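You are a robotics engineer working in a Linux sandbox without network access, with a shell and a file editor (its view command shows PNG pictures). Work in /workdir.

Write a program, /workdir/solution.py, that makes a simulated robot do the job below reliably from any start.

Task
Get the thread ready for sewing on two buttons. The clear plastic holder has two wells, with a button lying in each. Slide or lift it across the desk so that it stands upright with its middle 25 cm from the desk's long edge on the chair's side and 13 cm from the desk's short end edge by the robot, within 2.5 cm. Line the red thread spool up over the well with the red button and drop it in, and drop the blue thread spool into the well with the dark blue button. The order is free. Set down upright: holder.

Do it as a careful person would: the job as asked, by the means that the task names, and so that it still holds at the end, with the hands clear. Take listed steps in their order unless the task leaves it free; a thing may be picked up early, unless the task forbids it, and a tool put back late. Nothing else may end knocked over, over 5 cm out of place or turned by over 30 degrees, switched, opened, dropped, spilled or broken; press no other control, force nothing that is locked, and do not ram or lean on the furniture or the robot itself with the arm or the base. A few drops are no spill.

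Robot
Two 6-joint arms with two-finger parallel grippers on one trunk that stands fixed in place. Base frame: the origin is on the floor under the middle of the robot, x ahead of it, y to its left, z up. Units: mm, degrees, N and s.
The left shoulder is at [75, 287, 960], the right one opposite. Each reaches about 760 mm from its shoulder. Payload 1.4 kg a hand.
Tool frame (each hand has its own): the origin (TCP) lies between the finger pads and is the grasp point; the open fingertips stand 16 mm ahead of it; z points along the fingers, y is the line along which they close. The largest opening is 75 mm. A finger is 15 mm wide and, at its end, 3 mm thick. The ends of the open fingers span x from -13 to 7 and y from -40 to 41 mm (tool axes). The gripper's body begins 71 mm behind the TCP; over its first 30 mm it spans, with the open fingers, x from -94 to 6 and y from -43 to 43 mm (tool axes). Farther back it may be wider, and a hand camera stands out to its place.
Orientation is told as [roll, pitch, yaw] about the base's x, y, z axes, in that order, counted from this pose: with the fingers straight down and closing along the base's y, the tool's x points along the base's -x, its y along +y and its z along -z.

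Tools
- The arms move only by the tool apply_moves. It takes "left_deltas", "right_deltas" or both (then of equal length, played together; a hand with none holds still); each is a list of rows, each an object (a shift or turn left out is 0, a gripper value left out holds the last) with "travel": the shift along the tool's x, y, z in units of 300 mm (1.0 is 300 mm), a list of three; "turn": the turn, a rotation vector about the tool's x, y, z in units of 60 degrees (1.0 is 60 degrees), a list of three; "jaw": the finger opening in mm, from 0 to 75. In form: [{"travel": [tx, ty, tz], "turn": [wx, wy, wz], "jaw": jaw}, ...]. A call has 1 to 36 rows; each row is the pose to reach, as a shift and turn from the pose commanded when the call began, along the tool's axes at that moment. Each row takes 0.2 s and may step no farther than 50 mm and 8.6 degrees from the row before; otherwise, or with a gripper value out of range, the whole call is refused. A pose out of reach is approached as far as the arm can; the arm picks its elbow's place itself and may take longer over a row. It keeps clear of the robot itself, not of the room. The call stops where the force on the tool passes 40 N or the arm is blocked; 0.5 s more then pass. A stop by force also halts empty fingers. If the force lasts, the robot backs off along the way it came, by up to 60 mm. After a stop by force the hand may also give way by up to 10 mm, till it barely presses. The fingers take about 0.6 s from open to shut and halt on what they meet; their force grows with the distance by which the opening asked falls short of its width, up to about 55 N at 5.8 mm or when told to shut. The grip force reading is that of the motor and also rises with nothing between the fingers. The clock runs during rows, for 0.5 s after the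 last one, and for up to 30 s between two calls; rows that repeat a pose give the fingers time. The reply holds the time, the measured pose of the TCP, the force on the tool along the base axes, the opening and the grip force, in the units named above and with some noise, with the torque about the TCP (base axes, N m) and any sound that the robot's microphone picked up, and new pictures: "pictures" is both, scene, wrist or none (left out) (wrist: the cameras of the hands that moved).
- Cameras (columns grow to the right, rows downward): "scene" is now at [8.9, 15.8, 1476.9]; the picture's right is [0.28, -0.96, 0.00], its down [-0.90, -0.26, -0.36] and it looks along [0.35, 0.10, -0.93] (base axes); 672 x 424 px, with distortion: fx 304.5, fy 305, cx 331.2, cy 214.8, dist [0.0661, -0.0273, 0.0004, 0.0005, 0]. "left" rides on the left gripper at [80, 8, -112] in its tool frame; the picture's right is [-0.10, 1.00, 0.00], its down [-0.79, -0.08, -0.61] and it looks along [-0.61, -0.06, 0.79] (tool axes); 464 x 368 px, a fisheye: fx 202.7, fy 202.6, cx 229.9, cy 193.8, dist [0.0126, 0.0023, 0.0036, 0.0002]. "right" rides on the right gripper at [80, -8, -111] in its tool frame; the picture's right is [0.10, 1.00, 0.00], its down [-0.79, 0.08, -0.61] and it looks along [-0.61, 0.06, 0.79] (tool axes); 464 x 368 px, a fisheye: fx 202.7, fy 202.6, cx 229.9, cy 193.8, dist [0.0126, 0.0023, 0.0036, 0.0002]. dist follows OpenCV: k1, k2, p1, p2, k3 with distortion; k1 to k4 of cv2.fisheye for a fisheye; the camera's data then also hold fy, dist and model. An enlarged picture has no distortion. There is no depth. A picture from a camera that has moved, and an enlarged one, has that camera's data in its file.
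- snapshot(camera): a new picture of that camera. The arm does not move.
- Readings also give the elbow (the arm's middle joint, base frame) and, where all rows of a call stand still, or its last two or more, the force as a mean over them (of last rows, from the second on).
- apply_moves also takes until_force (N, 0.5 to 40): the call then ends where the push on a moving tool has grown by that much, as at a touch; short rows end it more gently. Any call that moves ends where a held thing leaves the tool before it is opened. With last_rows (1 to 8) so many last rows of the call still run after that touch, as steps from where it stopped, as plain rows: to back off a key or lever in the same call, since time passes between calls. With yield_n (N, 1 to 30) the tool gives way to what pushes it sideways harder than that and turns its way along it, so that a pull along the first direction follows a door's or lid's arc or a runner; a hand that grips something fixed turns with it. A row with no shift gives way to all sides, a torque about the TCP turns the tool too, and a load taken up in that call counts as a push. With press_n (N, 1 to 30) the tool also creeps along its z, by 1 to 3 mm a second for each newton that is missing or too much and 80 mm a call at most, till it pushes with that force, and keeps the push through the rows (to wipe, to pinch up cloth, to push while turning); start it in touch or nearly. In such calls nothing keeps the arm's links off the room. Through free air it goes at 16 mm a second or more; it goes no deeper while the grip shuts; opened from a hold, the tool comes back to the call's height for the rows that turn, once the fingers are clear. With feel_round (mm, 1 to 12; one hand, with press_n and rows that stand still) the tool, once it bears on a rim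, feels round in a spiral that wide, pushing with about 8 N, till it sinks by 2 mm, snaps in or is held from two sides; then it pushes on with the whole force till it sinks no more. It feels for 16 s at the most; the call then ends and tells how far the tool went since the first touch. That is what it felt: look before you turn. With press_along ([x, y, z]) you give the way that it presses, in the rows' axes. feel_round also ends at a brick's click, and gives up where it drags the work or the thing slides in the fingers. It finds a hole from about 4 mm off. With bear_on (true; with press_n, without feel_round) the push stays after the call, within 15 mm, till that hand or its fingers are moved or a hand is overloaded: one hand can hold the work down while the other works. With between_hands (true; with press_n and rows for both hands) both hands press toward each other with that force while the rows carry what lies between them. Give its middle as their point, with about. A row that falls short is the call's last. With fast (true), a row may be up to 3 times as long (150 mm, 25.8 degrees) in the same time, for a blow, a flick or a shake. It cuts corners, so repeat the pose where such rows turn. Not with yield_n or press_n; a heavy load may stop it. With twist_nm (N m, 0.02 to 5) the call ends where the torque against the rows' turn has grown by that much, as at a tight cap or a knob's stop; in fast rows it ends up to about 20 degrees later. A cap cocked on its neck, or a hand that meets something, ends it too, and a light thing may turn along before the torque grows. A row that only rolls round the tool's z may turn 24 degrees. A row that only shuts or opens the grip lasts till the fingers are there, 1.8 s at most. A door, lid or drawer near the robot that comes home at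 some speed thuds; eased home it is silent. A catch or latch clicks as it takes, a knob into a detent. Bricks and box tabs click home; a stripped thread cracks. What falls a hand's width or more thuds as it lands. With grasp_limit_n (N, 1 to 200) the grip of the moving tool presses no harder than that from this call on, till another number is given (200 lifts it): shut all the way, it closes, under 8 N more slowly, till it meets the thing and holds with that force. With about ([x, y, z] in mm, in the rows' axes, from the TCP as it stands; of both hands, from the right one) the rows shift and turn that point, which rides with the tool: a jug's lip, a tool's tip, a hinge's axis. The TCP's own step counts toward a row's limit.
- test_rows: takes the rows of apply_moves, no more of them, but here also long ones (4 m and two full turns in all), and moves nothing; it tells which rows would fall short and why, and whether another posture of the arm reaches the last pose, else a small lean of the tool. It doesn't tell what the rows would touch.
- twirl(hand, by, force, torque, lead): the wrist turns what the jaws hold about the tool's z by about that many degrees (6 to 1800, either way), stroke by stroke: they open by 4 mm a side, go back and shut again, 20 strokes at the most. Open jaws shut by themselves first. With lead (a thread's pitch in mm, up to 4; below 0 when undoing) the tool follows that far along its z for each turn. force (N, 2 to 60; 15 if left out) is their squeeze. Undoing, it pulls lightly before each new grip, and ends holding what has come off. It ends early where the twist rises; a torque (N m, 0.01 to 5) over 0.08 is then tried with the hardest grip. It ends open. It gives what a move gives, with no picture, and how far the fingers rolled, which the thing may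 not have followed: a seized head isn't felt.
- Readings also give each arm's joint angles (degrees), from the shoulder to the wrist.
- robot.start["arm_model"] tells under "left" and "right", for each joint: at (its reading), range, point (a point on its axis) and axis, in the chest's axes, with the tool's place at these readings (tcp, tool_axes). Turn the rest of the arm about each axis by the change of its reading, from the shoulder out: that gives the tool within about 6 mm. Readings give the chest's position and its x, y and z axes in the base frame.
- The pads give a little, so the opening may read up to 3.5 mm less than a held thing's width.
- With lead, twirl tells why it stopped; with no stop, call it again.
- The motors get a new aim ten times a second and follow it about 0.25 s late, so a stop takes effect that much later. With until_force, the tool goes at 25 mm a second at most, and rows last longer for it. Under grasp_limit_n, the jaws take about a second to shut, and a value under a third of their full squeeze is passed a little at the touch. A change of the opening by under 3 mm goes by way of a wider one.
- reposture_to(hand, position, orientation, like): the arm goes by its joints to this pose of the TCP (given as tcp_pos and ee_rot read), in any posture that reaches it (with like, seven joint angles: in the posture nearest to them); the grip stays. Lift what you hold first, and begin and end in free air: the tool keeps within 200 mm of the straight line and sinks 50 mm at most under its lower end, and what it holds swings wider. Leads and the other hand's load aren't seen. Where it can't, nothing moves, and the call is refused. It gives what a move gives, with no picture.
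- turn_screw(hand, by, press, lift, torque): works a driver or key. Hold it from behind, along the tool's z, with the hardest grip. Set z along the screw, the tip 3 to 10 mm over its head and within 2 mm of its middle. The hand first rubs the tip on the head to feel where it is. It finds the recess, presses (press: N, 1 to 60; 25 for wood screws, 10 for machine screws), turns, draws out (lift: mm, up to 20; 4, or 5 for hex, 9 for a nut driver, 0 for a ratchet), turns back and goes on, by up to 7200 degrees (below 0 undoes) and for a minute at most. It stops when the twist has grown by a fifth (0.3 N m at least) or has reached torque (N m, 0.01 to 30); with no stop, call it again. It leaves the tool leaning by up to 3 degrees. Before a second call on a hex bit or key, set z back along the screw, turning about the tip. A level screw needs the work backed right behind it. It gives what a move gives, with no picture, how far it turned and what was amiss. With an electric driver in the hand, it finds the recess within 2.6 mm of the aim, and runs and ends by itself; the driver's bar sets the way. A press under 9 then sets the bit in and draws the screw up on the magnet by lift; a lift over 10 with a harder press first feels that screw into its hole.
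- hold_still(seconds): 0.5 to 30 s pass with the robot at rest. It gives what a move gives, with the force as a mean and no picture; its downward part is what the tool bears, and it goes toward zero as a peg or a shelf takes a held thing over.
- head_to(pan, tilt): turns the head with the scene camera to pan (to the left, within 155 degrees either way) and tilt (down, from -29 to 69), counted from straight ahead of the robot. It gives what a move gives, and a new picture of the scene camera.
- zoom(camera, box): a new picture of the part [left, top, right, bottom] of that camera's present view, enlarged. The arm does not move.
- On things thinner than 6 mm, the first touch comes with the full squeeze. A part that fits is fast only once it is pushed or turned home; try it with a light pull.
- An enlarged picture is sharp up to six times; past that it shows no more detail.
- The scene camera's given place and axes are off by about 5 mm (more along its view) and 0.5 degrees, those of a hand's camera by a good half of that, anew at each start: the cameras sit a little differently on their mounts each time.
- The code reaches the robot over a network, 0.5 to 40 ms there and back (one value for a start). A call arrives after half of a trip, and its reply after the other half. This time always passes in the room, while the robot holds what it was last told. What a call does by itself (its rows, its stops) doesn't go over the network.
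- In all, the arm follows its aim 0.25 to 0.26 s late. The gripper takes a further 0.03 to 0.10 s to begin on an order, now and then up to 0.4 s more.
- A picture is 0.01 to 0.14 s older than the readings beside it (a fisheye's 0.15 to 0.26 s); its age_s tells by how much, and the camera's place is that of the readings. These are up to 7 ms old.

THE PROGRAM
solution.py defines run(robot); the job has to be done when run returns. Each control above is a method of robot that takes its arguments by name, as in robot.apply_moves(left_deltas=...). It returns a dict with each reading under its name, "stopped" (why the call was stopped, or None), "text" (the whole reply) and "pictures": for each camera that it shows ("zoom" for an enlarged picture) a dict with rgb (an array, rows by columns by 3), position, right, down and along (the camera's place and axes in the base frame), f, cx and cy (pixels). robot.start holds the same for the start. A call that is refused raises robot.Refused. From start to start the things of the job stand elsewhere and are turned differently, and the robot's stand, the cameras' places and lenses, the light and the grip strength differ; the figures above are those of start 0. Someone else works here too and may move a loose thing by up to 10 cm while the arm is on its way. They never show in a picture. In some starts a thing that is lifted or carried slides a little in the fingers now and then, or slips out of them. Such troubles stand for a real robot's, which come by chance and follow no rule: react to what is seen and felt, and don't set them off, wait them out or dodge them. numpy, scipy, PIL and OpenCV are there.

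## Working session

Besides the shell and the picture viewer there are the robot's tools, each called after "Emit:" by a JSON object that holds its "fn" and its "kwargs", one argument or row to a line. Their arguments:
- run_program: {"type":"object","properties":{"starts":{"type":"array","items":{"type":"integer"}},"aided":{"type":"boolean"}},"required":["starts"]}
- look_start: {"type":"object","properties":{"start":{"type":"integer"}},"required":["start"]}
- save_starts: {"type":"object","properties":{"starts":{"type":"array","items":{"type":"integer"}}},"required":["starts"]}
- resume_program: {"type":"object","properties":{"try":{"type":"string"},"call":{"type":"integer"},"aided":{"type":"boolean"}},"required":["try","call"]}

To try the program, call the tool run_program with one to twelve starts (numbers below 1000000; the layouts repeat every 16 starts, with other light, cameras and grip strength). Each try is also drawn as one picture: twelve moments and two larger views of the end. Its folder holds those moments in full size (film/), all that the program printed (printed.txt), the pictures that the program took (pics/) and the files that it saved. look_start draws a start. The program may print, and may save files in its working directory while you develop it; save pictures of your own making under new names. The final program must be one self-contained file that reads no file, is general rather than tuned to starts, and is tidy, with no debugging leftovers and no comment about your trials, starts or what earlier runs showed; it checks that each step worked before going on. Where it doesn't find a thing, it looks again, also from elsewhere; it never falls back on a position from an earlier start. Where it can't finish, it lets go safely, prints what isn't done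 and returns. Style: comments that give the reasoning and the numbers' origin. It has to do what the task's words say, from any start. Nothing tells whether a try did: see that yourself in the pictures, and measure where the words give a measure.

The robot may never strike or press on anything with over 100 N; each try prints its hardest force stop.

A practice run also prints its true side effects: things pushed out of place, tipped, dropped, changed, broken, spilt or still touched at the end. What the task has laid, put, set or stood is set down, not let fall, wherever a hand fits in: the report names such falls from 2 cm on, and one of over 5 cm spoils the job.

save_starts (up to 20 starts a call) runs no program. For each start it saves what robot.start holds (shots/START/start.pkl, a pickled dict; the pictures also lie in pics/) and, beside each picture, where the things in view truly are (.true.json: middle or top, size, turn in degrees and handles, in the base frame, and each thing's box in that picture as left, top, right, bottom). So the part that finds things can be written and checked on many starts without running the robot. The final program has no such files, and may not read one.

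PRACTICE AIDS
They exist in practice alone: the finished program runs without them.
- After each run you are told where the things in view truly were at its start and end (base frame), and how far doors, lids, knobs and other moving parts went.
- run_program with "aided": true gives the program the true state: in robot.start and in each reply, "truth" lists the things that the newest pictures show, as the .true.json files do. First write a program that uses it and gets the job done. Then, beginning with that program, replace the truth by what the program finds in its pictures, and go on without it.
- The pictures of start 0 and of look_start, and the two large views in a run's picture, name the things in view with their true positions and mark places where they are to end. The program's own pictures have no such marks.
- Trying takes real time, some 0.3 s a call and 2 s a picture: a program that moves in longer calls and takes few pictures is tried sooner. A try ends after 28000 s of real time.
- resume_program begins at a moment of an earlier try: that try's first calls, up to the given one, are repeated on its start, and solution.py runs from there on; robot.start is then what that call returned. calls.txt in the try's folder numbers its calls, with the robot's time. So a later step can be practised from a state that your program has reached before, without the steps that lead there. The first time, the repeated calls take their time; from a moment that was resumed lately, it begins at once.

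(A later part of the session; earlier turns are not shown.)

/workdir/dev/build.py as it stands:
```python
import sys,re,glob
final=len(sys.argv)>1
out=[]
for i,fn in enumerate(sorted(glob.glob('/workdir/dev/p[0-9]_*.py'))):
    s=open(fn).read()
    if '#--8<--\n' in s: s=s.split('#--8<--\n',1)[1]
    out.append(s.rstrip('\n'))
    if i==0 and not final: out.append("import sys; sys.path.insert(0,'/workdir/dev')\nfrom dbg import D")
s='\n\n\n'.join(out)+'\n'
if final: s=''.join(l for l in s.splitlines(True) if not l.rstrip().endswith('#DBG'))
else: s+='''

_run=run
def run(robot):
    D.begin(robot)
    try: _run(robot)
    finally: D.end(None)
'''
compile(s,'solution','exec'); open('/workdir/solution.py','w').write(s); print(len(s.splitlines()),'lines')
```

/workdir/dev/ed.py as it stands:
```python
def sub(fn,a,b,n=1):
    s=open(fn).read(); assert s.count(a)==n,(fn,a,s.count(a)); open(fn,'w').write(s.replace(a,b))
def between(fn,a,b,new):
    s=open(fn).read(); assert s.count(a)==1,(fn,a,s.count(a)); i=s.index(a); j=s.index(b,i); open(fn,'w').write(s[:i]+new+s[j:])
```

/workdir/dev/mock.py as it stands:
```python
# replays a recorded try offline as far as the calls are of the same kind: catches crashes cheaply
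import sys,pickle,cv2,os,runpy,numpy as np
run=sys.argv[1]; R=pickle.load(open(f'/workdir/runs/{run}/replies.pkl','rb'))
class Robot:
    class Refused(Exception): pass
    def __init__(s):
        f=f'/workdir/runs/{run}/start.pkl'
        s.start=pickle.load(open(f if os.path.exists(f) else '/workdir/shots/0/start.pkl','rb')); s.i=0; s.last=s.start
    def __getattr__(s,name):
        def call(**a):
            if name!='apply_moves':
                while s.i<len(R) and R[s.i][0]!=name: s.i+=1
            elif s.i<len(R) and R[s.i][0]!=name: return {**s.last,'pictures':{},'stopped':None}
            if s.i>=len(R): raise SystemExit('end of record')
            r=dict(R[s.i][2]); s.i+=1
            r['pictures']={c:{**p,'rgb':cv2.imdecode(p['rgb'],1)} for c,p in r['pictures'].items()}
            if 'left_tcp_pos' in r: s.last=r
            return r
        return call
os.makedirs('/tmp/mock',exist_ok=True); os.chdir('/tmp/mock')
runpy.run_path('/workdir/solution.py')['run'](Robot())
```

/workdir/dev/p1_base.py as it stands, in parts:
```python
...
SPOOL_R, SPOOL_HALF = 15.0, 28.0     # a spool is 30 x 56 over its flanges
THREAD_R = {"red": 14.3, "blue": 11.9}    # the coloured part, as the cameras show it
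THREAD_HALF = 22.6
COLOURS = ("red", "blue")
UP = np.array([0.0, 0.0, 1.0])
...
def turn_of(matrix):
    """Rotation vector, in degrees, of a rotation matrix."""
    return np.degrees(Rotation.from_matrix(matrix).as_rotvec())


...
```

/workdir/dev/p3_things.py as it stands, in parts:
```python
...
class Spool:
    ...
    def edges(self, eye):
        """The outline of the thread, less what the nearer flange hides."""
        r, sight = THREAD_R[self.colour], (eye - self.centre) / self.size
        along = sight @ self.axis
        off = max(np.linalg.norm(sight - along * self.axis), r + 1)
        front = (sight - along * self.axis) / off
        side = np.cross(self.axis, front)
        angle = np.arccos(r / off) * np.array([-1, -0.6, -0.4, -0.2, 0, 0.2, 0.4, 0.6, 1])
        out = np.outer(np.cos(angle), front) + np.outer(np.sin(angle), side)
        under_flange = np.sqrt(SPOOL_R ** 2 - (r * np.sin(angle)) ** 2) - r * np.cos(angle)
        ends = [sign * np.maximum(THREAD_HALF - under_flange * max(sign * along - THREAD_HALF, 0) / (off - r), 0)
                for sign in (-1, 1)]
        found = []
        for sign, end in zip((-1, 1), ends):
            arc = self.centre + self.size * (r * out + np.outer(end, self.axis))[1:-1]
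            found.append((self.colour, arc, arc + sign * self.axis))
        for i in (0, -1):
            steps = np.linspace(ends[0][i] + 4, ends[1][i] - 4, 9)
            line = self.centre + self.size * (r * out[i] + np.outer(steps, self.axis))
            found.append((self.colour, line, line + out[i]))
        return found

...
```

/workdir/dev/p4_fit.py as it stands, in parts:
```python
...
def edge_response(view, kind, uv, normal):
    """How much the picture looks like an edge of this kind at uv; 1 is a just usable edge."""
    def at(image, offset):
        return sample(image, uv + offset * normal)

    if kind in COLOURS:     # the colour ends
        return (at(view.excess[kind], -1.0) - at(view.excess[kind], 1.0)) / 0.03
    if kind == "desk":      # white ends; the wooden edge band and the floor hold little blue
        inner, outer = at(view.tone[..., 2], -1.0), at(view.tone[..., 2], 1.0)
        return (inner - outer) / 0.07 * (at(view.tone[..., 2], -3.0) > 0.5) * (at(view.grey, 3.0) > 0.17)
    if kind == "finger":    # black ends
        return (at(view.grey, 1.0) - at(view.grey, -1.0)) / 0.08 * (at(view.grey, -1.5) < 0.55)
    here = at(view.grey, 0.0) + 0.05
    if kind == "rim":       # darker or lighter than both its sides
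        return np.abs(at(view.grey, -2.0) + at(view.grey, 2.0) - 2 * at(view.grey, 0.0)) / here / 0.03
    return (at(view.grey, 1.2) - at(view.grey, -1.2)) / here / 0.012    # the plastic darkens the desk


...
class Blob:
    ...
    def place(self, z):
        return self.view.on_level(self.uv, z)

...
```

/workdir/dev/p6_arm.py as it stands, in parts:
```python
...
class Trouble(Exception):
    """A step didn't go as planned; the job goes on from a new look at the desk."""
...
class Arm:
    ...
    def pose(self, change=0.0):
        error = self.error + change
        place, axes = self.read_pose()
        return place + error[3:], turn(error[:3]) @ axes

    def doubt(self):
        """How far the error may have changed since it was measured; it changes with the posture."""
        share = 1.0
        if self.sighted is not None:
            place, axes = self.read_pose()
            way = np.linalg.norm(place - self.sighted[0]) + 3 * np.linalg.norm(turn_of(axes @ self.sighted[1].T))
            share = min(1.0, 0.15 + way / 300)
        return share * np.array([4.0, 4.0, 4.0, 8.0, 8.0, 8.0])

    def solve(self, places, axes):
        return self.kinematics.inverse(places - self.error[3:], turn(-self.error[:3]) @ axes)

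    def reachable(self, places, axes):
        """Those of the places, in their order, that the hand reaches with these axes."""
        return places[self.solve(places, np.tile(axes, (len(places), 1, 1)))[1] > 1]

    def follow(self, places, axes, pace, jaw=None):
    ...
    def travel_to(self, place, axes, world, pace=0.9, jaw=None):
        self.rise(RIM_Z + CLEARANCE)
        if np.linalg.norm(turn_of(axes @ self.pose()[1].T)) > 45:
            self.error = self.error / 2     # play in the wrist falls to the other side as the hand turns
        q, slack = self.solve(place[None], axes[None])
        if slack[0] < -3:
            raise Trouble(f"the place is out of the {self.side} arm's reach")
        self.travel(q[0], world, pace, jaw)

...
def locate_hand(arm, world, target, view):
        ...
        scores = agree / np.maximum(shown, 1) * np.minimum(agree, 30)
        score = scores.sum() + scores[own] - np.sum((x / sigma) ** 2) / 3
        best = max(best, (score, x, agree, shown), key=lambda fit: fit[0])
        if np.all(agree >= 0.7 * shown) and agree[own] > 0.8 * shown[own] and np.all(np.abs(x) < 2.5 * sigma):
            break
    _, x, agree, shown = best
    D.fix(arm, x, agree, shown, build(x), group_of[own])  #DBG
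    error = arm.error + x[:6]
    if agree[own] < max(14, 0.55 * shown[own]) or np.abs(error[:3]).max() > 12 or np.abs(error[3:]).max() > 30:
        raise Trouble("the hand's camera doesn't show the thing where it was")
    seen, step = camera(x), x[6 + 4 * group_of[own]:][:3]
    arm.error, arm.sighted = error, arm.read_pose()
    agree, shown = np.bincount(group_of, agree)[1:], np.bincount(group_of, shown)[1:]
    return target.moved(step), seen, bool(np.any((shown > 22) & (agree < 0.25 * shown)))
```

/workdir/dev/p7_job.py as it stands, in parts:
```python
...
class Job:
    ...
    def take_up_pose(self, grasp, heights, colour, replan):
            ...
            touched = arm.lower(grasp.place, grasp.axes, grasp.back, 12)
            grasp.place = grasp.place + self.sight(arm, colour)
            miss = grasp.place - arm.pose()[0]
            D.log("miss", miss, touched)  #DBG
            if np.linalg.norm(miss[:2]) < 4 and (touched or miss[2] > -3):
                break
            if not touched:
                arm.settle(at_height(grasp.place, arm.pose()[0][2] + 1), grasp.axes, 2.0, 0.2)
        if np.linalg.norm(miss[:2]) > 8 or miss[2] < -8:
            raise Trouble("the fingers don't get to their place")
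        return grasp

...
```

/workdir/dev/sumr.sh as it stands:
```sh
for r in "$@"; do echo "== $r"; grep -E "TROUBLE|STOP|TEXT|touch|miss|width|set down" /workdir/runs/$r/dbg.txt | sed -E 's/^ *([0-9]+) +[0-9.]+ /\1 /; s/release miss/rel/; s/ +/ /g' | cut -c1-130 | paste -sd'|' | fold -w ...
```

```bash
cd /workdir/dev && f(){ echo == $1; awk -v a=$2 -v b=$3 '$1>=a && $1<=b' ../runs/$1/dbg.txt | grep -vE "blob|travel|mount" | sed -E 's/thread\[.*//; s/ +/ /g' | cut -c1-150; }; f 013_start4 19 36; f 013_start3 24 34; f 014_start15 3 27 | head -24;  f 014_start13 57 61; f 014_start13 118 129
```

```text
== 013_start4
 19 38.6 TRUTH case h[605, -45, 788] y-45.0 t0 
 19 38.6 pinch width 2.60 35.40
 20 38.6 fix r [-0.4 -0.1 -1.4] [ -0.2 -10.9 2.1] tgt [-0.5 0.7 0.2 0. ] D17/17 S30/32 S28/32 H72/73 B20/20 B16/20
 21 41.5 TRUTH case h[602, -46, 788] y-45.0 t1 
 22 43.0 TRUTH case h[600, -47, 796] y-45.0 t2 
 23 44.6 TRUTH case h[602, -46, 796] y-45.0 t1 
 24 47.2 TRUTH case h[563, -20, 788] y-45.0 t1 
 24 47.2 carry [-3.6 -3.9 1.4] 2.60 [-0.80 -0.90 -2.80]
 25 49.5 TRUTH case h[525, 10, 789] y-45.0 t2 
 25 49.5 carry [-3.8 -3.2 1.6] 2.60 [5.70 2.60 -3.20]
 26 51.9 TRUTH case h[489, 38, 788] y-45.0 t0 
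 26 51.9 carry [-0.3 -2.8 12.7] 2.60 [4.40 2.70 0.60]
 28 54.6 TRUTH case h[490, 39, 787] y-45.0 t0 
 29 55.6 TRUTH case h[491, 39, 787] y-45.0 t0 
 31 58.7 TRUTH case h[490, 39, 788] y-45.0 t0 
 31 58.7 touch right height 10.60
 31 58.7 set down [ 0.8 -2.2 11.3] 2.60
 32 60.0 TRUTH case h[490, 39, 787] y-45.0 t0 
== 013_start3
 24 46.4 TRUTH case h[460, -4, 789] y-45.0 t2 
 25 48.0 TRUTH case h[460, -4, 789] y-45.0 t1 
 26 49.5 TRUTH case h[461, -3, 789] y-45.0 t1 
 27 50.5 touch right height 5.40
 27 50.5 set down [-1.1 -1.5 5.9] 2.60
 28 51.8 TRUTH case h[461, -4, 787] y-45.0 t0 
 34 59.4 holder search [458.9 -12.4 735. ] -44.18 0.95
 34 59.4 in holder red 336 1.00
 34 59.4 in holder blue 168 0.90
 34 59.4 survey desk [187.6 85.5] -44.95 holder [[261.2 122.4] -44.18] red side -1 buttons [red blue] loaded {} spools [[red [182.3 248.3] 69.31] [blu
 34 59.4 grasp r c0.3 h46 t20 r0 slack36 open34 [456.8 -14.6 822.2]
 34 59.4 path [[456.4 0.9 735. ]]
== 014_start15
 7 7.5 holder search [368.6 -59.3 735. ] 314.92 0.68
 8 7.5 holder search [468.4 140.3 735. ] 309.97 0.29
 9 7.5 holder search [574.9 98.1 735. ] 13.24 0.27
 9 7.5 survey desk [153.7 126.3] -45.12 holder None red side None buttons [] loaded {} spools [[red [173.9 245.7] 68.33] [blue [301.9 245. ] 66.57]] c
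 15 41.1 holder search [367.2 -60. 735. ] -44.15 0.62
 16 41.1 holder search [367.1 -60.4 735. ] 134.69 0.66
 17 41.1 holder search [367.2 -60.2 735. ] 314.92 0.71
 17 41.1 in holder red 313 0.80
 17 41.1 in holder blue 161 0.95
 17 41.1 survey desk [152.6 125.4] -45.14 holder [[283. 21.2] 314.92] red side -1 buttons [red blue] loaded {} spools [[red [173.6 245.3] 68.60] [blue
 17 41.1 grasp r c0.6 h45 t20 r0 slack87 open34 [365. -62.4 822.2]
 17 41.1 path [[421. 39.9 735. ]]
 19 69.2 fix r [-2.7 2.4 -1.4] [-5.4 -8.4 -2.6] tgt [1. 2. 0.1 0. ] D69/73 S7/7 S30/30 H76/84 B20/20 B17/20
 19 69.2 grasp r c0.1 h45 t20 r0 slack89 open34 [366. -60.5 822.2]
 21 72.3 fix r [-2.8 2.5 -1.3] [-5.9 -8.6 -3.9] tgt [ 0. 0.5 -0.1 0. ] D64/67 S0/0 S20/20 H72/79 B20/20 B15/20
 21 72.3 grasp r c0.0 h45 t20 r0 slack88 open34 [365.9 -59.9 822.2]
 27 80.7 fix r [-2.6 2.3 -1.4] [-6.2 -8.8 -3.6] tgt [-0.5 0.2 -2. 0. ] D54/62 S0/0 S20/22 H59/69 B20/20 B11/20
 27 80.7 miss [0.8 1.6 0.8] False
== 014_start13
 57 104.7 TRUTH case h[495, -27, 787] y-45.0 t0 
 57 104.7 spool width 29.50 32.00
 58 106.5 TRUTH case h[495, -27, 787] y-45.0 t0 
 59 106.5 load [ 1.4 -0.1 0.9 -0.7 1.6] 25/25 [-1.5 -0.1 10.8] 57.74
 59 106.5 grasp l c0.9 h40 t58 r0 slack19 open44 [473.1 -7.8 860.6]
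 60 109.0 TRUTH case h[495, -27, 787] y-45.0 t0 
 60 109.0 TROUBLE the place is out of the left arm's reach
 61 110.0 TRUTH case h[495, -27, 787] y-45.0 t0 
== 014_start13
118 222.7 fix l [2.4 0.4 2.8] [3.1 6.7 8.5] tgt [-0.8 0.1 0.8 -2.5] D18/22 S32/32 H0/0 B0/0
118 222.7 grasp l c1.4 h-113 t-24 r0 slack19 open48 [561.6 182.5 756.7]
120 225.6 fix l [1.9 1.3 1.4] [3.5 7.7 9.9] tgt [-1.2 -0.9 -0.1 -1.4] D19/19 S32/32 H0/0 B0/0
120 225.6 grasp l c1.2 h-113 t-24 r0 slack19 open48 [560.3 181.6 756.7]
122 228.0 fix l [1.7 1.3 1.4] [3.7 8.4 9.8] tgt [-0.5 -2.4 -0.3 -0.3] D19/19 S32/32 H0/0 B0/0
122 228.0 grasp l c1.2 h-113 t-24 r0 slack19 open48 [559.7 179.2 756.7]
127 235.8 touch left height 7.41
128 235.8 fix l [1.4 1.2 1.5] [3.9 8.3 9.3] tgt [ 0.2 -0.6 -0.4 0.3] D22/22 S32/32 H0/0 B0/0
128 235.8 miss [-2.2 0.4 -7.2] True
129 238.2 TRUTH case h[495, -26, 787] y-45.0 t0 
129 238.2 spool width 29.10 31.60
```

View /workdir/runs/014_start15/d017_survey.jpg

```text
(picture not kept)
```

```bash
cd /workdir/dev && cat > /tmp/e.py <<'E'
import sys; sys.path.insert(0,'/workdir/dev')
from ed import *
sub('p4_fit.py','''    return (at(view.grey, 1.2) - at(view.grey, -1.2)) / here / 0.012    # the plastic darkens the desk
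''','''    inner, outer = at(view.grey, -1.2), at(view.grey, 1.2)      # the plastic darkens the desk and lightens the floor
    return (outer - inner) * np.where(np.maximum(inner, outer) < 0.5, -1, 1) / here / 0.012
''')
sub('p1_base.py','''THREAD_R = {"red": 14.3, "blue": 11.9}    # the coloured part, as the cameras show it
THREAD_HALF = 22.6
''','''THREAD = {"red": (14.3, 22.6), "blue": (11.55, 22.0)}   # radius and half length, as the cameras show them
''')
sub('p3_things.py','r, sight = THREAD_R[self.colour], (eye','(r, half), sight = THREAD[self.colour], (eye')
sub('p3_things.py','''np.maximum(THREAD_HALF - under_flange * max(sign * along - THREAD_HALF, 0) / (off - r), 0)
                for sign in (-1, 1)]''','''np.maximum(half - under_flange * max(sign * along - half, 0) / (off - r), 0) for sign in (-1, 1)]''')
sub('p6_arm.py','''        """Those of the places, in their order, that the hand reaches with these axes."""
        return places[self.solve(places, np.tile(axes, (len(places), 1, 1)))[1] > 1]
''','''        """Those of the places, in their order, that the hand reaches with these axes: with ease,
        if there are such, for the last centimetre of reach takes 15 degrees of the elbow."""
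        slack = self.solve(places, np.tile(axes, (len(places), 1, 1)))[1]
        return places[slack > np.clip(slack.max(initial=0) - 1, 1, 8)]
''')
sub('p6_arm.py','''        if np.linalg.norm(turn_of(axes @ self.pose()[1].T)) > 45:
            self.error = self.error / 2     # play in the wrist falls to the other side as the hand turns
        q, slack = self.solve(place[None], axes[None])
        if slack[0] < -3:
            raise Trouble(f"the place is out of the {self.side} arm's reach")
''','''        if np.linalg.norm(turn_of(axes @ self.pose()[1].T)) > 45:
            self.error[:3] /= 2     # play in the wrist falls to the other side as the hand turns
        q, slack = self.solve(place[None], axes[None])
        if slack[0] < -6:
            raise Trouble(f"the place is out of the {self.side} arm's reach")
''')
sub('p7_job.py','np.linalg.norm(miss[:2]) > 8 or miss[2] < -8:','np.linalg.norm(miss[:2]) > 8 or miss[2] < -11:')
E
python3 /tmp/e.py; grep -n THREAD p*.py | cut -c1-80; python3 mock.py 014_start15 2>&1 | tail -1; grep -E "search|survey" /tmp/mock/dbg.txt | head -4 | cut -c1-150
for r in 013_start1 013_start3 013_start4 013_start8 014_start10 014_start12 014_start13; do grep -E " fix " ../runs/$r/dbg.txt | sed -E 's/ +/ /g' | awk '{print}' | cut -d' ' -f2,5- | sed -E 's/tgt.*//' | tr -d '\n' | sed -E 's/ ?([0-9]+) ([lr]) /\n\1\2/g' | awk 'NR%3==1' | paste -sd' ' | cut -c1-420; done
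```

```text
p1_base.py:21:THREAD = {"red": (14.3, 22.6), "blue": (11.55, 22.0)}   # radius a
p3_things.py:64:        (r, half), sight = THREAD[self.colour], (eye - self.cent
Done.
  7   7.5 holder search [368.6 -59.3 735. ] 314.92 0.68
  8   7.5 holder search [468.4 140.3 735. ] 309.97 0.29
  9   7.5 holder search [574.9  98.1 735. ] 13.24 0.27
  9   7.5 survey desk [153.7 126.3] -45.12 holder None red side None buttons [] loaded {} spools [[red [173.9 245.7] 68.33] [blue [301.9 245. ] 66.57]
 18r[ 1.2 -2.7 0.3] [-16. -1.2 9.8] 42l[ 2.1 0.7 -2.2] [-12.6 -4.4 1.3] 54l[3.4 0.4 1.1] [-8.8 -2. 2.6] 70l[ 3.1 1. -1.4] [-11.8 -2.6 -3.6] 78l[ 3.1 0.8 -1. ] [-12.6 -3.2 -2.9] 94l[3.9 1.3 0.1] [-6.4 -0.4 0.7] 
 16r[ 0.1 4. -0.6] [ -6.4 -15.4 -1.7] 38r[-2. 3.5 -0.3] [ -3.1 -23.3 -6. ] 63l[-0.4 -2.6 1. ] [-3.1 -6. 0.1] 71l[ 0.3 -1.9 0.5] [-3.8 -7.5 3. ] 84l[-2.5 -1.8 0.2] [ -7.4 -13. 1. ] 97l[-1.4 -2. 0.8] [-5.6 -8.5 7.3] 190.5 [-1.4 -1.9 1. ] [-5.8 -8.3 6.9] 240.3 [ 0.1 -2.3 0.6] [-2.7 -4.4 3.1] 242.9 [-0.1 -2.2 0.6] [-3.1 -4.9 2.1] 245.3 [ 0.1 -2. 0.7] [-2.7 -5.3 2.6] 250.9 [ 0.3 -1.8 0.9] [-2.9 -6.1 3.1] 262.4 [-2.4 -1.5 
 18r[-0.4 -0.1 -1.4] [ -0. -10.9 2.2] 42l[1. 2.5 0.5] [ 6.3 -3.5 5.3] 55l[ 1.3 -0.2 1.1] [ 5.4 -3.1 0.2] 71l[0.5 1.6 1.3] [ 2.8 -0.4 -3.6] 79l[0.7 1.4 1.2] [ 3.1 -0.3 -2.7] 202.8 [0.5 2.6 1.3] [ 5.2 -2.4 0.9] 205.7 [0.5 2.5 1.2] [ 6.2 -4.8 4.7] 208.2 [1. 2.9 0.7] [ 7.6 -4.4 4.5] 221.6 [1.4 2.8 0.8] [ 7.4 -3.8 5. ] 234.0 [1.2 0.5 2.1] [ 6.3 -5.2 -0.2] 236.9 [1.1 1. 2. ] [ 6.3 -4.5 -1.4] 244.0 [1.4 0.2 2.2] [ 6. -3.9 -
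 19r[-0.4 2.4 -2.6] [-2.8 4.3 -0.5] 46l[-1. -3. 0.9] [ 2. 14.3 7.9] 58l[-3. -1.3 1.3] [-5.9 3. -1.8] 76l[-2.2 -2.5 -0.2] [-4.4 7.4 9.2] 86l[-2.2 -2.6 -0.4] [-4.3 7.8 10.5] 212.9 [-0.5 -3. 0.6] [ 1.7 12.8 9.2] 216.8 [-0.6 -3. 0.9] [ 1.5 14.1 8. ] 220.2 [-0.8 -2.2 1.6] [ 2.4 14.7 9.4] 231.8 [-0.7 -2.1 1.6] [ 2. 13.9 9.1] 243.2 [-3.1 -1.2 1.3] [-4.1 3.6 -0.1] 246.6 [-3.4 -1. 1.6] [-4.5 3.5 -0.7] 255.4 [-3.4 -0.7 1.2] [-
 16r[0.6 1.7 0.6] [10.6 -4.5 -0.5] 40l[1.9 5.2 3.4] [18.4 6.3 6. ] 52l[ 0.1 -1.5 2.6] [18.7 11.1 0.3] 68l[1.7 4.3 4.3] [16. 9.2 1.2] 76l[1.2 4.3 4.5] [16. 8.7 0.7] 90l[1.9 7.2 1.5] [13.8 11.3 -7.8] 
 15r[-0.1 -1.6 0. ] [-3.4 2.8 3.2] 41l[-1.3 3.5 0.2] [4.5 6.8 8.3] 54l[4.3 3.9 0.6] [ 5.7 17.8 -5.5] 69l[ 0.1 4.1 -0.4] [-0.4 11.8 0.2] 81l[ 0.3 3.8 -0.6] [ 0.7 12.4 0.1] 94l[ 5.4 0.7 -3.6] [ -5.6 17.5 -12.3] 
 18r[ 1.3 1.5 -1.7] [ 3.5 0.7 -0.9] 48l[0.7 2.8 1.7] [9.7 9.7 2.4] 68l[0.4 0.4 1.5] [ 6.3 9.2 -2.1] 85l[0.1 2.2 1.8] [ 3.2 10.3 -4.1] 96l[0.3 2.1 2.1] [ 3.9 9.8 -3.6] 222.7 [2.4 0.4 2.8] [3.1 6.7 8.5] 225.6 [1.9 1.3 1.4] [3.5 7.7 9.9] 228.0 [1.7 1.3 1.4] [3.7 8.4 9.8] 235.8 [1.4 1.2 1.5] [3.9 8.3 9.3] 248.6 [1.6 2.8 0.9] [ 4.3 7.7 -1.5] 251.4 [2. 3.1 0.8] [ 4.8 8.2 -3.9] 259.4 [1.7 3.1 0.7] [ 5.1 8.6 -2.9] 
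```

```bash
cd /workdir/dev && python3 - <<'E'
from ed import *
sub('p6_arm.py','np.abs(error[3:]).max() > 30','np.abs(error[3:]).max() > 40')
sub('p6_arm.py','np.array([4.0, 4.0, 4.0, 8.0, 8.0, 8.0])','np.array([4.0, 4.0, 4.0, 10.0, 10.0, 8.0])')
E
python3 build.py; cat mock.py | head -30; timeout 60 python3 mock.py 014_start15 2>&1 | tail -1; grep -E "search|survey" /tmp/mock/dbg.txt | head -4 | cut -c1-150
```

```text
1717 lines
# replays a recorded try offline as far as the calls are of the same kind: catches crashes cheaply
import sys,pickle,cv2,os,runpy,numpy as np
run=sys.argv[1]; R=pickle.load(open(f'/workdir/runs/{run}/replies.pkl','rb'))
class Robot:
    class Refused(Exception): pass
    def __init__(s):
        f=f'/workdir/runs/{run}/start.pkl'
        s.start=pickle.load(open(f if os.path.exists(f) else '/workdir/shots/0/start.pkl','rb')); s.i=0; s.last=s.start
    def __getattr__(s,name):
        def call(**a):
            if name!='apply_moves':
                while s.i<len(R) and R[s.i][0]!=name: s.i+=1
            elif s.i<len(R) and R[s.i][0]!=name: return {**s.last,'pictures':{},'stopped':None}
            if s.i>=len(R): raise SystemExit('end of record')
            r=dict(R[s.i][2]); s.i+=1
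            r['pictures']={c:{**p,'rgb':cv2.imdecode(p['rgb'],1)} for c,p in r['pictures'].items()}
            if 'left_tcp_pos' in r: s.last=r
            return r
        return call
os.makedirs('/tmp/mock',exist_ok=True); os.chdir('/tmp/mock')
runpy.run_path('/workdir/solution.py')['run'](Robot())
end of record
  7   7.5 holder search [368.9 -58.8 735. ] 315.64 0.82
  7   7.5 survey desk [153.7 126.3] -45.12 holder [[283.   21.8] 315.64] red side -1 buttons [red] loaded {} spools [[red [173.9 245.7] 68.33] [blue [
 24  41.1 holder search [367.6 -59.5 735. ] -44.73 0.64
 25  41.1 holder search [367.6 -59.5 735. ] 315.61 0.80
```

Emit:
{"fn": "run_program", "kwargs": {
  "starts": [16,18,19,20,22,23,29,31],
  "aided": true
}}

```text
start 16: the program ran to its end; ended at 166 s after 97 calls; force stops 0; side effects: none; picture: runs/015_start16/film.png
truly, at the start (base frame, mm): case holder middle [500.0, -85.0, 787.0], turned -45.0 degrees; sewing desk right end top [474.0, 163.0, 735.0], turned -45.0 degrees; thread spool middle [460.0, 177.0, 750.0], turned -60.0 degrees; case holder first cell top [479.0, -65.0, 739.0], turned -45.0 degrees; thread spool middle [552.0, 85.0, 750.0], turned -60.0 degrees; coat button middle [479.0, -65.0, 741.0], turned -45.0 degrees
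truly, at the end (base frame, mm): case holder middle [428.0, 33.0, 787.0], turned -45.0 degrees; sewing desk right end top [474.0, 163.0, 735.0], turned -45.0 degrees; thread spool middle [413.0, 65.0, 771.0], turned 39.0 degrees; case holder first cell top [407.0, 54.0, 739.0], turned -45.0 degrees; thread spool middle [434.0, 13.0, 771.0], turned 52.0 degrees; case holder second cell top [449.0, 12.0, 739.0], turned -45.0 degrees; handwheel middle [653.0, 335.0, 957.0], turned to -0.0 degrees (shut 0.0, open 360.0); bobbin winder latch middle [672.0, 355.0, 1027.0], slid to 0.0 (shut 0.0, open 7.0); bobbin winder shaft middle [691.0, 373.0, 1023.0], turned to -0.0 degrees (shut 0.0, open 360.0); sewing machine power switch middle [641.0, 360.0, 821.0], slid to -0.0 (shut 0.0, open 10.0); speed slider middle [704.0, 472.0, 814.0], slid to 0.0 (shut 0.0, open 58.0)
truly, parts that move: handwheel turns from 0 (shut) to 360 (open) degrees: -0 at the start, -0 to -0 on the way, -0 at the end; bobbin winder latch slides from 0 (shut) to 7 (open) mm: 0 at the start, 0 to 0 on the way, 0 at the end; sewing machine power switch slides from 0 (shut) to 10 (open) mm: -0 at the start, -0 to -0 on the way, -0 at the end; bobbin winder shaft turns from 0 (shut) to 360 (open) degrees: -0 at the start, -0 to -0 on the way, -0 at the end; speed slider slides from 0 (shut) to 58 (open) mm: 0 at the start, 0 to 0 on the way, 0 at the end; dot stitch key slides from 0 (shut) to 2 (open) mm: -0 at the start, -0 to -0 on the way, -0 at the end; button stitch key slides from 0 (shut) to 2 (open) mm: -0 at the start, -0 to -0 on the way, -0 at the end; cross stitch key slides from 0 (shut) to 2 (open) mm: -0 at the start, -0 to -0 on the way, -0 at the end
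Done.

start 18: the program ran to its end; ended at 245 s after 139 calls; force stops 0; side effects: none; picture: runs/015_start18/film.png
truly, at the start (base frame, mm): case holder middle [472.0, -67.0, 787.0], turned -45.0 degrees; sewing desk right end top [544.0, 163.0, 735.0], turned -45.0 degrees; thread spool middle [530.0, 177.0, 750.0], turned -60.0 degrees; thread spool middle [622.0, 85.0, 750.0], turned -60.0 degrees; case holder second cell top [493.0, -88.0, 739.0], turned -45.0 degrees; coat button middle [451.0, -46.0, 741.0], turned -45.0 degrees
truly, at the end (base frame, mm): case holder middle [496.0, 34.0, 787.0], turned -46.0 degrees; sewing desk right end top [544.0, 163.0, 735.0], turned -45.0 degrees; thread spool middle [472.0, 63.0, 771.0], turned 58.0 degrees; case holder first cell top [475.0, 56.0, 739.0], turned -46.0 degrees; thread spool middle [516.0, 1.0, 771.0], turned -128.0 degrees; case holder second cell top [516.0, 13.0, 739.0], turned -46.0 degrees; handwheel middle [724.0, 335.0, 957.0], turned to -0.0 degrees (shut 0.0, open 360.0); bobbin winder latch middle [743.0, 355.0, 1027.0], slid to 0.0 (shut 0.0, open 7.0); bobbin winder shaft middle [761.0, 373.0, 1023.0], turned to -0.0 degrees (shut 0.0, open 360.0); sewing machine power switch middle [712.0, 360.0, 821.0], slid to -0.0 (shut 0.0, open 10.0)
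truly, parts that move: handwheel turns from 0 (shut) to 360 (open) degrees: -0 at the start, -0 to -0 on the way, -0 at the end; bobbin winder latch slides from 0 (shut) to 7 (open) mm: 0 at the start, 0 to 0 on the way, 0 at the end; bobbin winder shaft turns from 0 (shut) to 360 (open) degrees: -0 at the start, -0 to -0 on the way, -0 at the end; dot stitch key slides from 0 (shut) to 2 (open) mm: -0 at the start, -0 to -0 on the way, -0 at the end; sewing machine power switch slides from 0 (shut) to 10 (open) mm: -0 at the start, -0 to -0 on the way, -0 at the end; speed slider slides from 0 (shut) to 58 (open) mm: 0 at the start, 0 to 0 on the way, 0 at the end; button stitch key slides from 0 (shut) to 2 (open) mm: -0 at the start, -0 to -0 on the way, -0 at the end
Done.

start 19: the program ran to its end; ended at 242 s after 133 calls; force stops 0; side effects: none; picture: runs/015_start19/film.png
truly, at the start (base frame, mm): case holder middle [521.0, -193.0, 787.0], turned -45.0 degrees; sewing desk right end top [509.0, 127.0, 735.0], turned -45.0 degrees; thread spool middle [495.0, 141.0, 750.0], turned -60.0 degrees; case holder first cell top [500.0, -172.0, 739.0], turned -45.0 degrees; thread spool middle [587.0, 49.0, 750.0], turned -60.0 degrees; case holder second cell top [542.0, -214.0, 739.0], turned -45.0 degrees; handwheel middle [688.0, 299.0, 957.0], turned to -0.0 degrees (shut 0.0, open 360.0); bobbin winder latch middle [708.0, 319.0, 1027.0], slid to 0.0 (shut 0.0, open 7.0); bobbin winder shaft middle [726.0, 337.0, 1023.0], turned to -0.0 degrees (shut 0.0, open 360.0); sewing machine power switch middle [677.0, 325.0, 821.0], slid to -0.0 (shut 0.0, open 10.0)
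truly, at the end (base frame, mm): case holder middle [461.0, -2.0, 787.0], turned -44.0 degrees; sewing desk right end top [509.0, 127.0, 735.0], turned -45.0 degrees; thread spool middle [456.0, 20.0, 770.0], turned 47.0 degrees; case holder first cell top [439.0, 19.0, 739.0], turned -44.0 degrees; thread spool middle [470.0, -26.0, 771.0], turned 75.0 degrees; case holder second cell top [482.0, -22.0, 739.0], turned -44.0 degrees; handwheel middle [688.0, 299.0, 957.0], turned to -0.0 degrees (shut 0.0, open 360.0); bobbin winder latch middle [708.0, 319.0, 1027.0], slid to 0.0 (shut 0.0, open 7.0); bobbin winder shaft middle [726.0, 337.0, 1023.0], turned to -0.0 degrees (shut 0.0, open 360.0); sewing machine power switch middle [677.0, 325.0, 821.0], slid to -0.0 (shut 0.0, open 10.0)
truly, parts that move: handwheel turns from 0 (shut) to 360 (open) degrees: -0 at the start, -0 to -0 on the way, -0 at the end; bobbin winder latch slides from 0 (shut) to 7 (open) mm: 0 at the start, 0 to 0 on the way, 0 at the end; bobbin winder shaft turns from 0 (shut) to 360 (open) degrees: -0 at the start, -0 to -0 on the way, -0 at the end; sewing machine power switch slides from 0 (shut) to 10 (open) mm: -0 at the start, -0 to -0 on the way, -0 at the end; dot stitch key slides from 0 (shut) to 2 (open) mm: -0 at the start, -0 to -0 on the way, -0 at the end; button stitch key slides from 0 (shut) to 2 (open) mm: -0 at the start, -0 to -0 on the way, -0 at the end; cross stitch key slides from 0 (shut) to 2 (open) mm: -0 at the start, -0 to -0 on the way, -0 at the end; speed slider slides from 0 (shut) to 58 (open) mm: 0 at the start, 0 to 0 on the way, 0 at the end
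Done.

start 20: the program ran to its end; ended at 249 s after 129 calls; force stops 0; side effects: none; picture: runs/015_start20/film.png
truly, at the start (base frame, mm): case holder middle [605.0, -45.0, 787.0], turned -45.0 degrees; sewing desk right end top [544.0, 163.0, 735.0], turned -45.0 degrees; thread spool middle [530.0, 177.0, 750.0], turned -60.0 degrees; case holder first cell top [584.0, -24.0, 739.0], turned -45.0 degrees; thread spool middle [622.0, 85.0, 750.0], turned -60.0 degrees; case holder second cell top [626.0, -66.0, 739.0], turned -45.0 degrees; coat button middle [584.0, -24.0, 741.0], turned -45.0 degrees
truly, at the end (base frame, mm): case holder middle [493.0, 45.0, 787.0], turned -45.0 degrees; sewing desk right end top [544.0, 163.0, 735.0], turned -45.0 degrees; thread spool middle [471.0, 67.0, 771.0], turned 43.0 degrees; case holder first cell top [472.0, 65.0, 739.0], turned -45.0 degrees; thread spool middle [517.0, 39.0, 770.0], turned 76.0 degrees; case holder second cell top [514.0, 24.0, 739.0], turned -45.0 degrees; handwheel middle [724.0, 335.0, 957.0], turned to -0.0 degrees (shut 0.0, open 360.0); bobbin winder latch middle [743.0, 354.0, 1027.0], slid to 0.0 (shut 0.0, open 7.0); bobbin winder shaft middle [762.0, 373.0, 1023.0], turned to -0.0 degrees (shut 0.0, open 360.0); sewing machine power switch middle [712.0, 360.0, 821.0], slid to -0.0 (shut 0.0, open 10.0)
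truly, parts that move: handwheel turns from 0 (shut) to 360 (open) degrees: -0 at the start, -0 to -0 on the way, -0 at the end; bobbin winder latch slides from 0 (shut) to 7 (open) mm: 0 at the start, 0 to 0 on the way, 0 at the end; bobbin winder shaft turns from 0 (shut) to 360 (open) degrees: -0 at the start, -0 to -0 on the way, -0 at the end; dot stitch key slides from 0 (shut) to 2 (open) mm: -0 at the start, -0 to -0 on the way, -0 at the end; sewing machine power switch slides from 0 (shut) to 10 (open) mm: -0 at the start, -0 to -0 on the way, -0 at the end; speed slider slides from 0 (shut) to 58 (open) mm: 0 at the start, 0 to 0 on the way, 0 at the end
Done.

start 22: the program ran to its end; ended at 257 s after 138 calls; force stops 0; side effects: none; picture: runs/015_start22/film.png
truly, at the start (base frame, mm): case holder middle [680.0, -270.0, 787.0], turned -45.0 degrees; sewing desk right end top [544.0, 92.0, 735.0], turned -45.0 degrees; thread spool middle [530.0, 106.0, 750.0], turned -60.0 degrees; case holder first cell top [659.0, -249.0, 739.0], turned -45.0 degrees; thread spool middle [622.0, 14.0, 750.0], turned -60.0 degrees; case holder second cell top [701.0, -291.0, 739.0], turned -45.0 degrees; handwheel middle [724.0, 264.0, 957.0], turned to -0.0 degrees (shut 0.0, open 360.0); bobbin winder latch middle [743.0, 284.0, 1027.0], slid to 0.0 (shut 0.0, open 7.0); coat button middle [659.0, -249.0, 741.0], turned -45.0 degrees
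truly, at the end (base frame, mm): case holder middle [499.0, -16.0, 787.0], turned -46.0 degrees; sewing desk right end top [544.0, 92.0, 735.0], turned -45.0 degrees; thread spool middle [476.0, -10.0, 771.0], turned 153.0 degrees; case holder first cell top [478.0, 5.0, 739.0], turned -46.0 degrees; thread spool middle [505.0, -38.0, 770.0], turned 21.0 degrees; case holder second cell top [519.0, -38.0, 739.0], turned -46.0 degrees; handwheel middle [724.0, 264.0, 957.0], turned to -0.0 degrees (shut 0.0, open 360.0); bobbin winder latch middle [743.0, 284.0, 1027.0], slid to 0.0 (shut 0.0, open 7.0)
truly, parts that move: handwheel turns from 0 (shut) to 360 (open) degrees: -0 at the start, -0 to -0 on the way, -0 at the end; bobbin winder latch slides from 0 (shut) to 7 (open) mm: 0 at the start, 0 to 0 on the way, 0 at the end; sewing machine power switch slides from 0 (shut) to 10 (open) mm: -0 at the start, -0 to -0 on the way, -0 at the end; bobbin winder shaft turns from 0 (shut) to 360 (open) degrees: -0 at the start, -0 to -0 on the way, -0 at the end; speed slider slides from 0 (shut) to 58 (open) mm: 0 at the start, 0 to 0 on the way, 0 at the end; dot stitch key slides from 0 (shut) to 2 (open) mm: -0 at the start, -0 to -0 on the way, -0 at the end; button stitch key slides from 0 (shut) to 2 (open) mm: -0 at the start, -0 to -0 on the way, -0 at the end; cross stitch key slides from 0 (shut) to 2 (open) mm: -0 at the start, -0 to -0 on the way, -0 at the end
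Done.

start 23: the program ran to its end; ended at 248 s after 137 calls; force stops 0; side effects: none; picture: runs/015_start23/film.png
truly, at the start (base frame, mm): case holder middle [672.0, -18.0, 787.0], turned -45.0 degrees; sewing desk right end top [544.0, 163.0, 735.0], turned -45.0 degrees; thread spool middle [530.0, 177.0, 750.0], turned -60.0 degrees; case holder first cell top [651.0, 2.0, 739.0], turned -45.0 degrees; thread spool middle [622.0, 85.0, 750.0], turned -60.0 degrees; case holder second cell top [693.0, -39.0, 739.0], turned -45.0 degrees
truly, at the end (base frame, mm): case holder middle [495.0, 41.0, 787.0], turned -46.0 degrees; sewing desk right end top [544.0, 163.0, 735.0], turned -45.0 degrees; thread spool middle [471.0, 49.0, 770.0], turned 8.0 degrees; case holder first cell top [474.0, 62.0, 739.0], turned -46.0 degrees; thread spool middle [512.0, 3.0, 771.0], turned 53.0 degrees; case holder second cell top [515.0, 20.0, 739.0], turned -46.0 degrees; handwheel middle [724.0, 335.0, 957.0], turned to -0.0 degrees (shut 0.0, open 360.0); bobbin winder latch middle [743.0, 354.0, 1027.0], slid to 0.0 (shut 0.0, open 7.0); bobbin winder shaft middle [762.0, 373.0, 1023.0], turned to -0.0 degrees (shut 0.0, open 360.0)
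truly, parts that move: handwheel turns from 0 (shut) to 360 (open) degrees: -0 at the start, -0 to -0 on the way, -0 at the end; bobbin winder latch slides from 0 (shut) to 7 (open) mm: 0 at the start, 0 to 0 on the way, 0 at the end; bobbin winder shaft turns from 0 (shut) to 360 (open) degrees: -0 at the start, -0 to -0 on the way, -0 at the end; dot stitch key slides from 0 (shut) to 2 (open) mm: -0 at the start, -0 to -0 on the way, -0 at the end; sewing machine power switch slides from 0 (shut) to 10 (open) mm: -0 at the start, -0 to -0 on the way, -0 at the end; speed slider slides from 0 (shut) to 58 (open) mm: 0 at the start, 0 to 0 on the way, 0 at the end
Done.

start 29: the program ran to its end; ended at 248 s after 128 calls; force stops 0; side effects: none; picture: runs/015_start29/film.png
truly, at the start (base frame, mm): case holder middle [665.0, -252.0, 787.0], turned -45.0 degrees; sewing desk right end top [544.0, 92.0, 735.0], turned -45.0 degrees; thread spool middle [530.0, 106.0, 750.0], turned -60.0 degrees; case holder first cell top [644.0, -231.0, 739.0], turned -45.0 degrees; thread spool middle [622.0, 14.0, 750.0], turned -60.0 degrees; case holder second cell top [686.0, -273.0, 739.0], turned -45.0 degrees; handwheel middle [724.0, 264.0, 957.0], turned to -0.0 degrees (shut 0.0, open 360.0); coat button middle [644.0, -231.0, 741.0], turned -45.0 degrees; bobbin winder latch middle [743.0, 284.0, 1027.0], slid to 0.0 (shut 0.0, open 7.0)
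truly, at the end (base frame, mm): case holder middle [493.0, -34.0, 787.0], turned -44.0 degrees; sewing desk right end top [544.0, 92.0, 735.0], turned -45.0 degrees; thread spool middle [484.0, -7.0, 771.0], turned 31.0 degrees; case holder first cell top [472.0, -13.0, 739.0], turned -44.0 degrees; thread spool middle [515.0, -46.0, 770.0], turned 14.0 degrees; case holder second cell top [515.0, -54.0, 739.0], turned -44.0 degrees; handwheel middle [724.0, 264.0, 957.0], turned to -0.0 degrees (shut 0.0, open 360.0); bobbin winder latch middle [743.0, 284.0, 1027.0], slid to 0.0 (shut 0.0, open 7.0)
truly, parts that move: handwheel turns from 0 (shut) to 360 (open) degrees: -0 at the start, -0 to -0 on the way, -0 at the end; bobbin winder latch slides from 0 (shut) to 7 (open) mm: 0 at the start, 0 to 0 on the way, 0 at the end; dot stitch key slides from 0 (shut) to 2 (open) mm: -0 at the start, -0 to -0 on the way, -0 at the end; sewing machine power switch slides from 0 (shut) to 10 (open) mm: -0 at the start, -0 to -0 on the way, -0 at the end; bobbin winder shaft turns from 0 (shut) to 360 (open) degrees: -0 at the start, -0 to -0 on the way, -0 at the end; speed slider slides from 0 (shut) to 58 (open) mm: 0 at the start, 0 to 0 on the way, 0 at the end; button stitch key slides from 0 (shut) to 2 (open) mm: -0 at the start, -0 to -0 on the way, -0 at the end; cross stitch key slides from 0 (shut) to 2 (open) mm: -0 at the start, -0 to -0 on the way, -0 at the end
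Done.

start 31: the program ran to its end; ended at 169 s after 97 calls; force stops 0; side effects: none; picture: runs/015_start31/film.png
truly, at the start (base frame, mm): case holder middle [377.0, -62.0, 787.0], turned -45.0 degrees; sewing desk right end top [474.0, 163.0, 735.0], turned -45.0 degrees; thread spool middle [460.0, 177.0, 750.0], turned -60.0 degrees; case holder first cell top [356.0, -41.0, 739.0], turned -45.0 degrees; thread spool middle [552.0, 85.0, 750.0], turned -60.0 degrees; case holder second cell top [398.0, -82.0, 739.0], turned -45.0 degrees; coat button middle [398.0, -82.0, 741.0], turned -45.0 degrees; coat button middle [356.0, -41.0, 741.0], turned -45.0 degrees; embroidery hoop middle [727.0, -283.0, 739.0], turned 55.0 degrees; bobbin middle [688.0, -26.0, 741.0], turned -45.0 degrees; bobbin middle [665.0, 14.0, 741.0], turned -45.0 degrees; bobbin middle [728.0, -49.0, 741.0], turned -45.0 degrees
truly, at the end (base frame, mm): case holder middle [424.0, 34.0, 787.0], turned -45.0 degrees; sewing desk right end top [474.0, 163.0, 735.0], turned -45.0 degrees; thread spool middle [407.0, 46.0, 770.0], turned -45.0 degrees; case holder first cell top [403.0, 55.0, 739.0], turned -45.0 degrees; thread spool middle [442.0, 16.0, 774.0], turned 7.0 degrees; case holder second cell top [444.0, 13.0, 739.0], turned -45.0 degrees; handwheel middle [653.0, 335.0, 957.0], turned to -0.0 degrees (shut 0.0, open 360.0); bobbin winder latch middle [672.0, 354.0, 1027.0], slid to 0.0 (shut 0.0, open 7.0); bobbin winder shaft middle [691.0, 373.0, 1023.0], turned to -0.0 degrees (shut 0.0, open 360.0); sewing machine power switch middle [641.0, 360.0, 821.0], slid to -0.0 (shut 0.0, open 10.0); speed slider middle [704.0, 471.0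, 814.0], slid to 0.0 (shut 0.0, open 58.0)
truly, parts that move: handwheel turns from 0 (shut) to 360 (open) degrees: -0 at the start, -0 to -0 on the way, -0 at the end; bobbin winder latch slides from 0 (shut) to 7 (open) mm: 0 at the start, 0 to 0 on the way, 0 at the end; sewing machine power switch slides from 0 (shut) to 10 (open) mm: -0 at the start, -0 to -0 on the way, -0 at the end; speed slider slides from 0 (shut) to 58 (open) mm: 0 at the start, 0 to 0 on the way, 0 at the end; bobbin winder shaft turns from 0 (shut) to 360 (open) degrees: -0 at the start, -0 to -0 on the way, -0 at the end; dot stitch key slides from 0 (shut) to 2 (open) mm: -0 at the start, -0 to -0 on the way, -0 at the end; button stitch key slides from 0 (shut) to 2 (open) mm: -0 at the start, -0 to -0 on the way, -0 at the end; cross stitch key slides from 0 (shut) to 2 (open) mm: -0 at the start, -0 to -0 on the way, -0 at the end
Done.
```

```bash
cd /workdir/dev && bash sumr.sh 015_start{16,18,19,20,22,23,29,31} | sed -E 's/[0-9]+ (pinch|spool) width [0-9.]+ [0-9.]+\|//g; s/ False//g'; grep -hE " load " ../runs/01[345]_*/dbg.txt | awk '{gsub(/[\[\]]/," "); if (($4*$4+$6*$6)>16 || $7*$7>36) print}' | cut -c1-100
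```

```text
== 015_start16
16 miss [0.4 1.4 1.2]|28 touch right height 0.80|28 set down [-0.5 -1.4 1.1] 2.60|46 miss [ 0.2 0.6 -1.5]|58 rel [ 1. -0.8 1.6] 0.18|76 miss [-3.4 1.2 -0.5]|90 rel [ 0.8 -0.8 3.6] 0.48
== 015_start18
16 miss [-0.6 0.2 0. ]|29 touch right height 2.30|29 set down [-1.4 -1.9 2.6] 2.40|47 miss [-2. 0.7 -1.1]|59 rel [0.6 1.3 0.2] 0.65|79 miss [ 0. 0.4 -0.5]|91 touch left height -1.50|120 miss [ 0.8 -1.9 -1.1]|132 rel [ 1. 2.2 -1.4] 2.98
== 015_start19
15 miss [0.1 0. 0.7]|27 touch right height 4.70|27 set down [-1. -2.1 5.1] 2.50|45 miss [-1. -1. -1.1]|59 rel [-2.4 1.1 3.3] 0.71|77 miss [ 1.3 -0.3 -1.9]|87 touch left height 3.60|110 touch left height 2.06|111 miss [-1.3 0.4 -0.1] True|126 rel [-0.7 -1.5 3.1] 0.76
== 015_start20
18 miss [-0.4 -1.3 -1. ]|33 touch right height -0.60|33 set down [-0.1 0. -0.2] 2.80|50 miss [-1.2 -1.1 -1.9]|63 rel [0.9 0.5 0.4] 0.48|81 miss [ 1.3 0.3 -0.2]|93 touch left height -2.50|110 miss [-0.4 -0.1 -0.4]|122 rel [ 2.7 -2. -0.9] 5.21
== 015_start22
17 miss [ 0.2 -1.6 3.3]|34 touch right height -1.10|34 set down [ 4.2 1.9 -0.8] 3.00|55 touch left height 1.77|56 miss [-1.1 0.7 -1.8] True|71 rel [ 0.6 -0.5 1.8] 1.37|89 miss [0.8 0.1 1.2]|101 touch left height -2.90|118 miss [-2.4 1.4 -0.4]|131 rel [3.2 0.2 1.9] 0.61
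== 015_start23
16 miss [-0.1 0.2 -0.6]|34 touch left height -1.00|34 set down [ 1.3 -1.8 -0.5] 2.60|53 touch left height 4.06|54 miss [-2.3 -2.8 -4.8] True|68 rel [-0.2 -1.3 5.4] 0.68|86 miss [ 0.3 -1.7 -0.6]|97 touch left height -1.60|116 touch left height 3.89|117 miss [ 0.6 -1. -4.2] True|130 rel [-1.4 0.9 -0.9] 0.39
== 015_start29
17 miss [ 2.6 -0.5 3.1]|30 touch right height 8.20|30 set down [-0.8 -1. 8.6] 2.80|48 miss [ 1.9 0.6 -0. ]|61 rel [0.6 0.6 1.2] 0.96|80 miss [ 2.4 -0.2 0.7]|91 touch left height 5.10|108 miss [-0.6 -0.4 -0.8]|121 rel [1.5 0.4 0.3] 0.28|122 TEXT [heard: thud]
== 015_start31
18 miss [0.7 0.5 1.5]|28 touch right height 14.00|28 set down [-0.8 -2.7 14.8] 2.80|45 miss [0.4 0.4 0. ]|58 rel [-1.5 1.2 1. ] 0.65|76 miss [-0.2 -0.4 1.2]|90 rel [4.4 1.3 1.8] 4.84
136 255.4 load    0.1  -0.2  -3.8 -15.3  -0.   21/32  -2.2 -0.4  8.3  43.00
 80 136.7 load   1.9  0.1  4.   0.1 -2.3  38/38  -0.8  0.1 14.3  61.61
 77 134.6 load   4.3  0.4  7.9  0.1 -1.1  39/39   1.5  0.4 22.   62.25
 80 143.1 load    0.6  -0.8  -4.5 -14.5   0.   27/34   2.  -0.5 17.5  47.79
 51 104.7 load   4.3 -0.4  4.2  1.   1.   25/26   4.3 -0.6 11.6  59.03
 79 148.7 load   1.2 -0.9  5.6  0.6 -1.3  35/36  -2.  -0.9 16.6  62.48
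```

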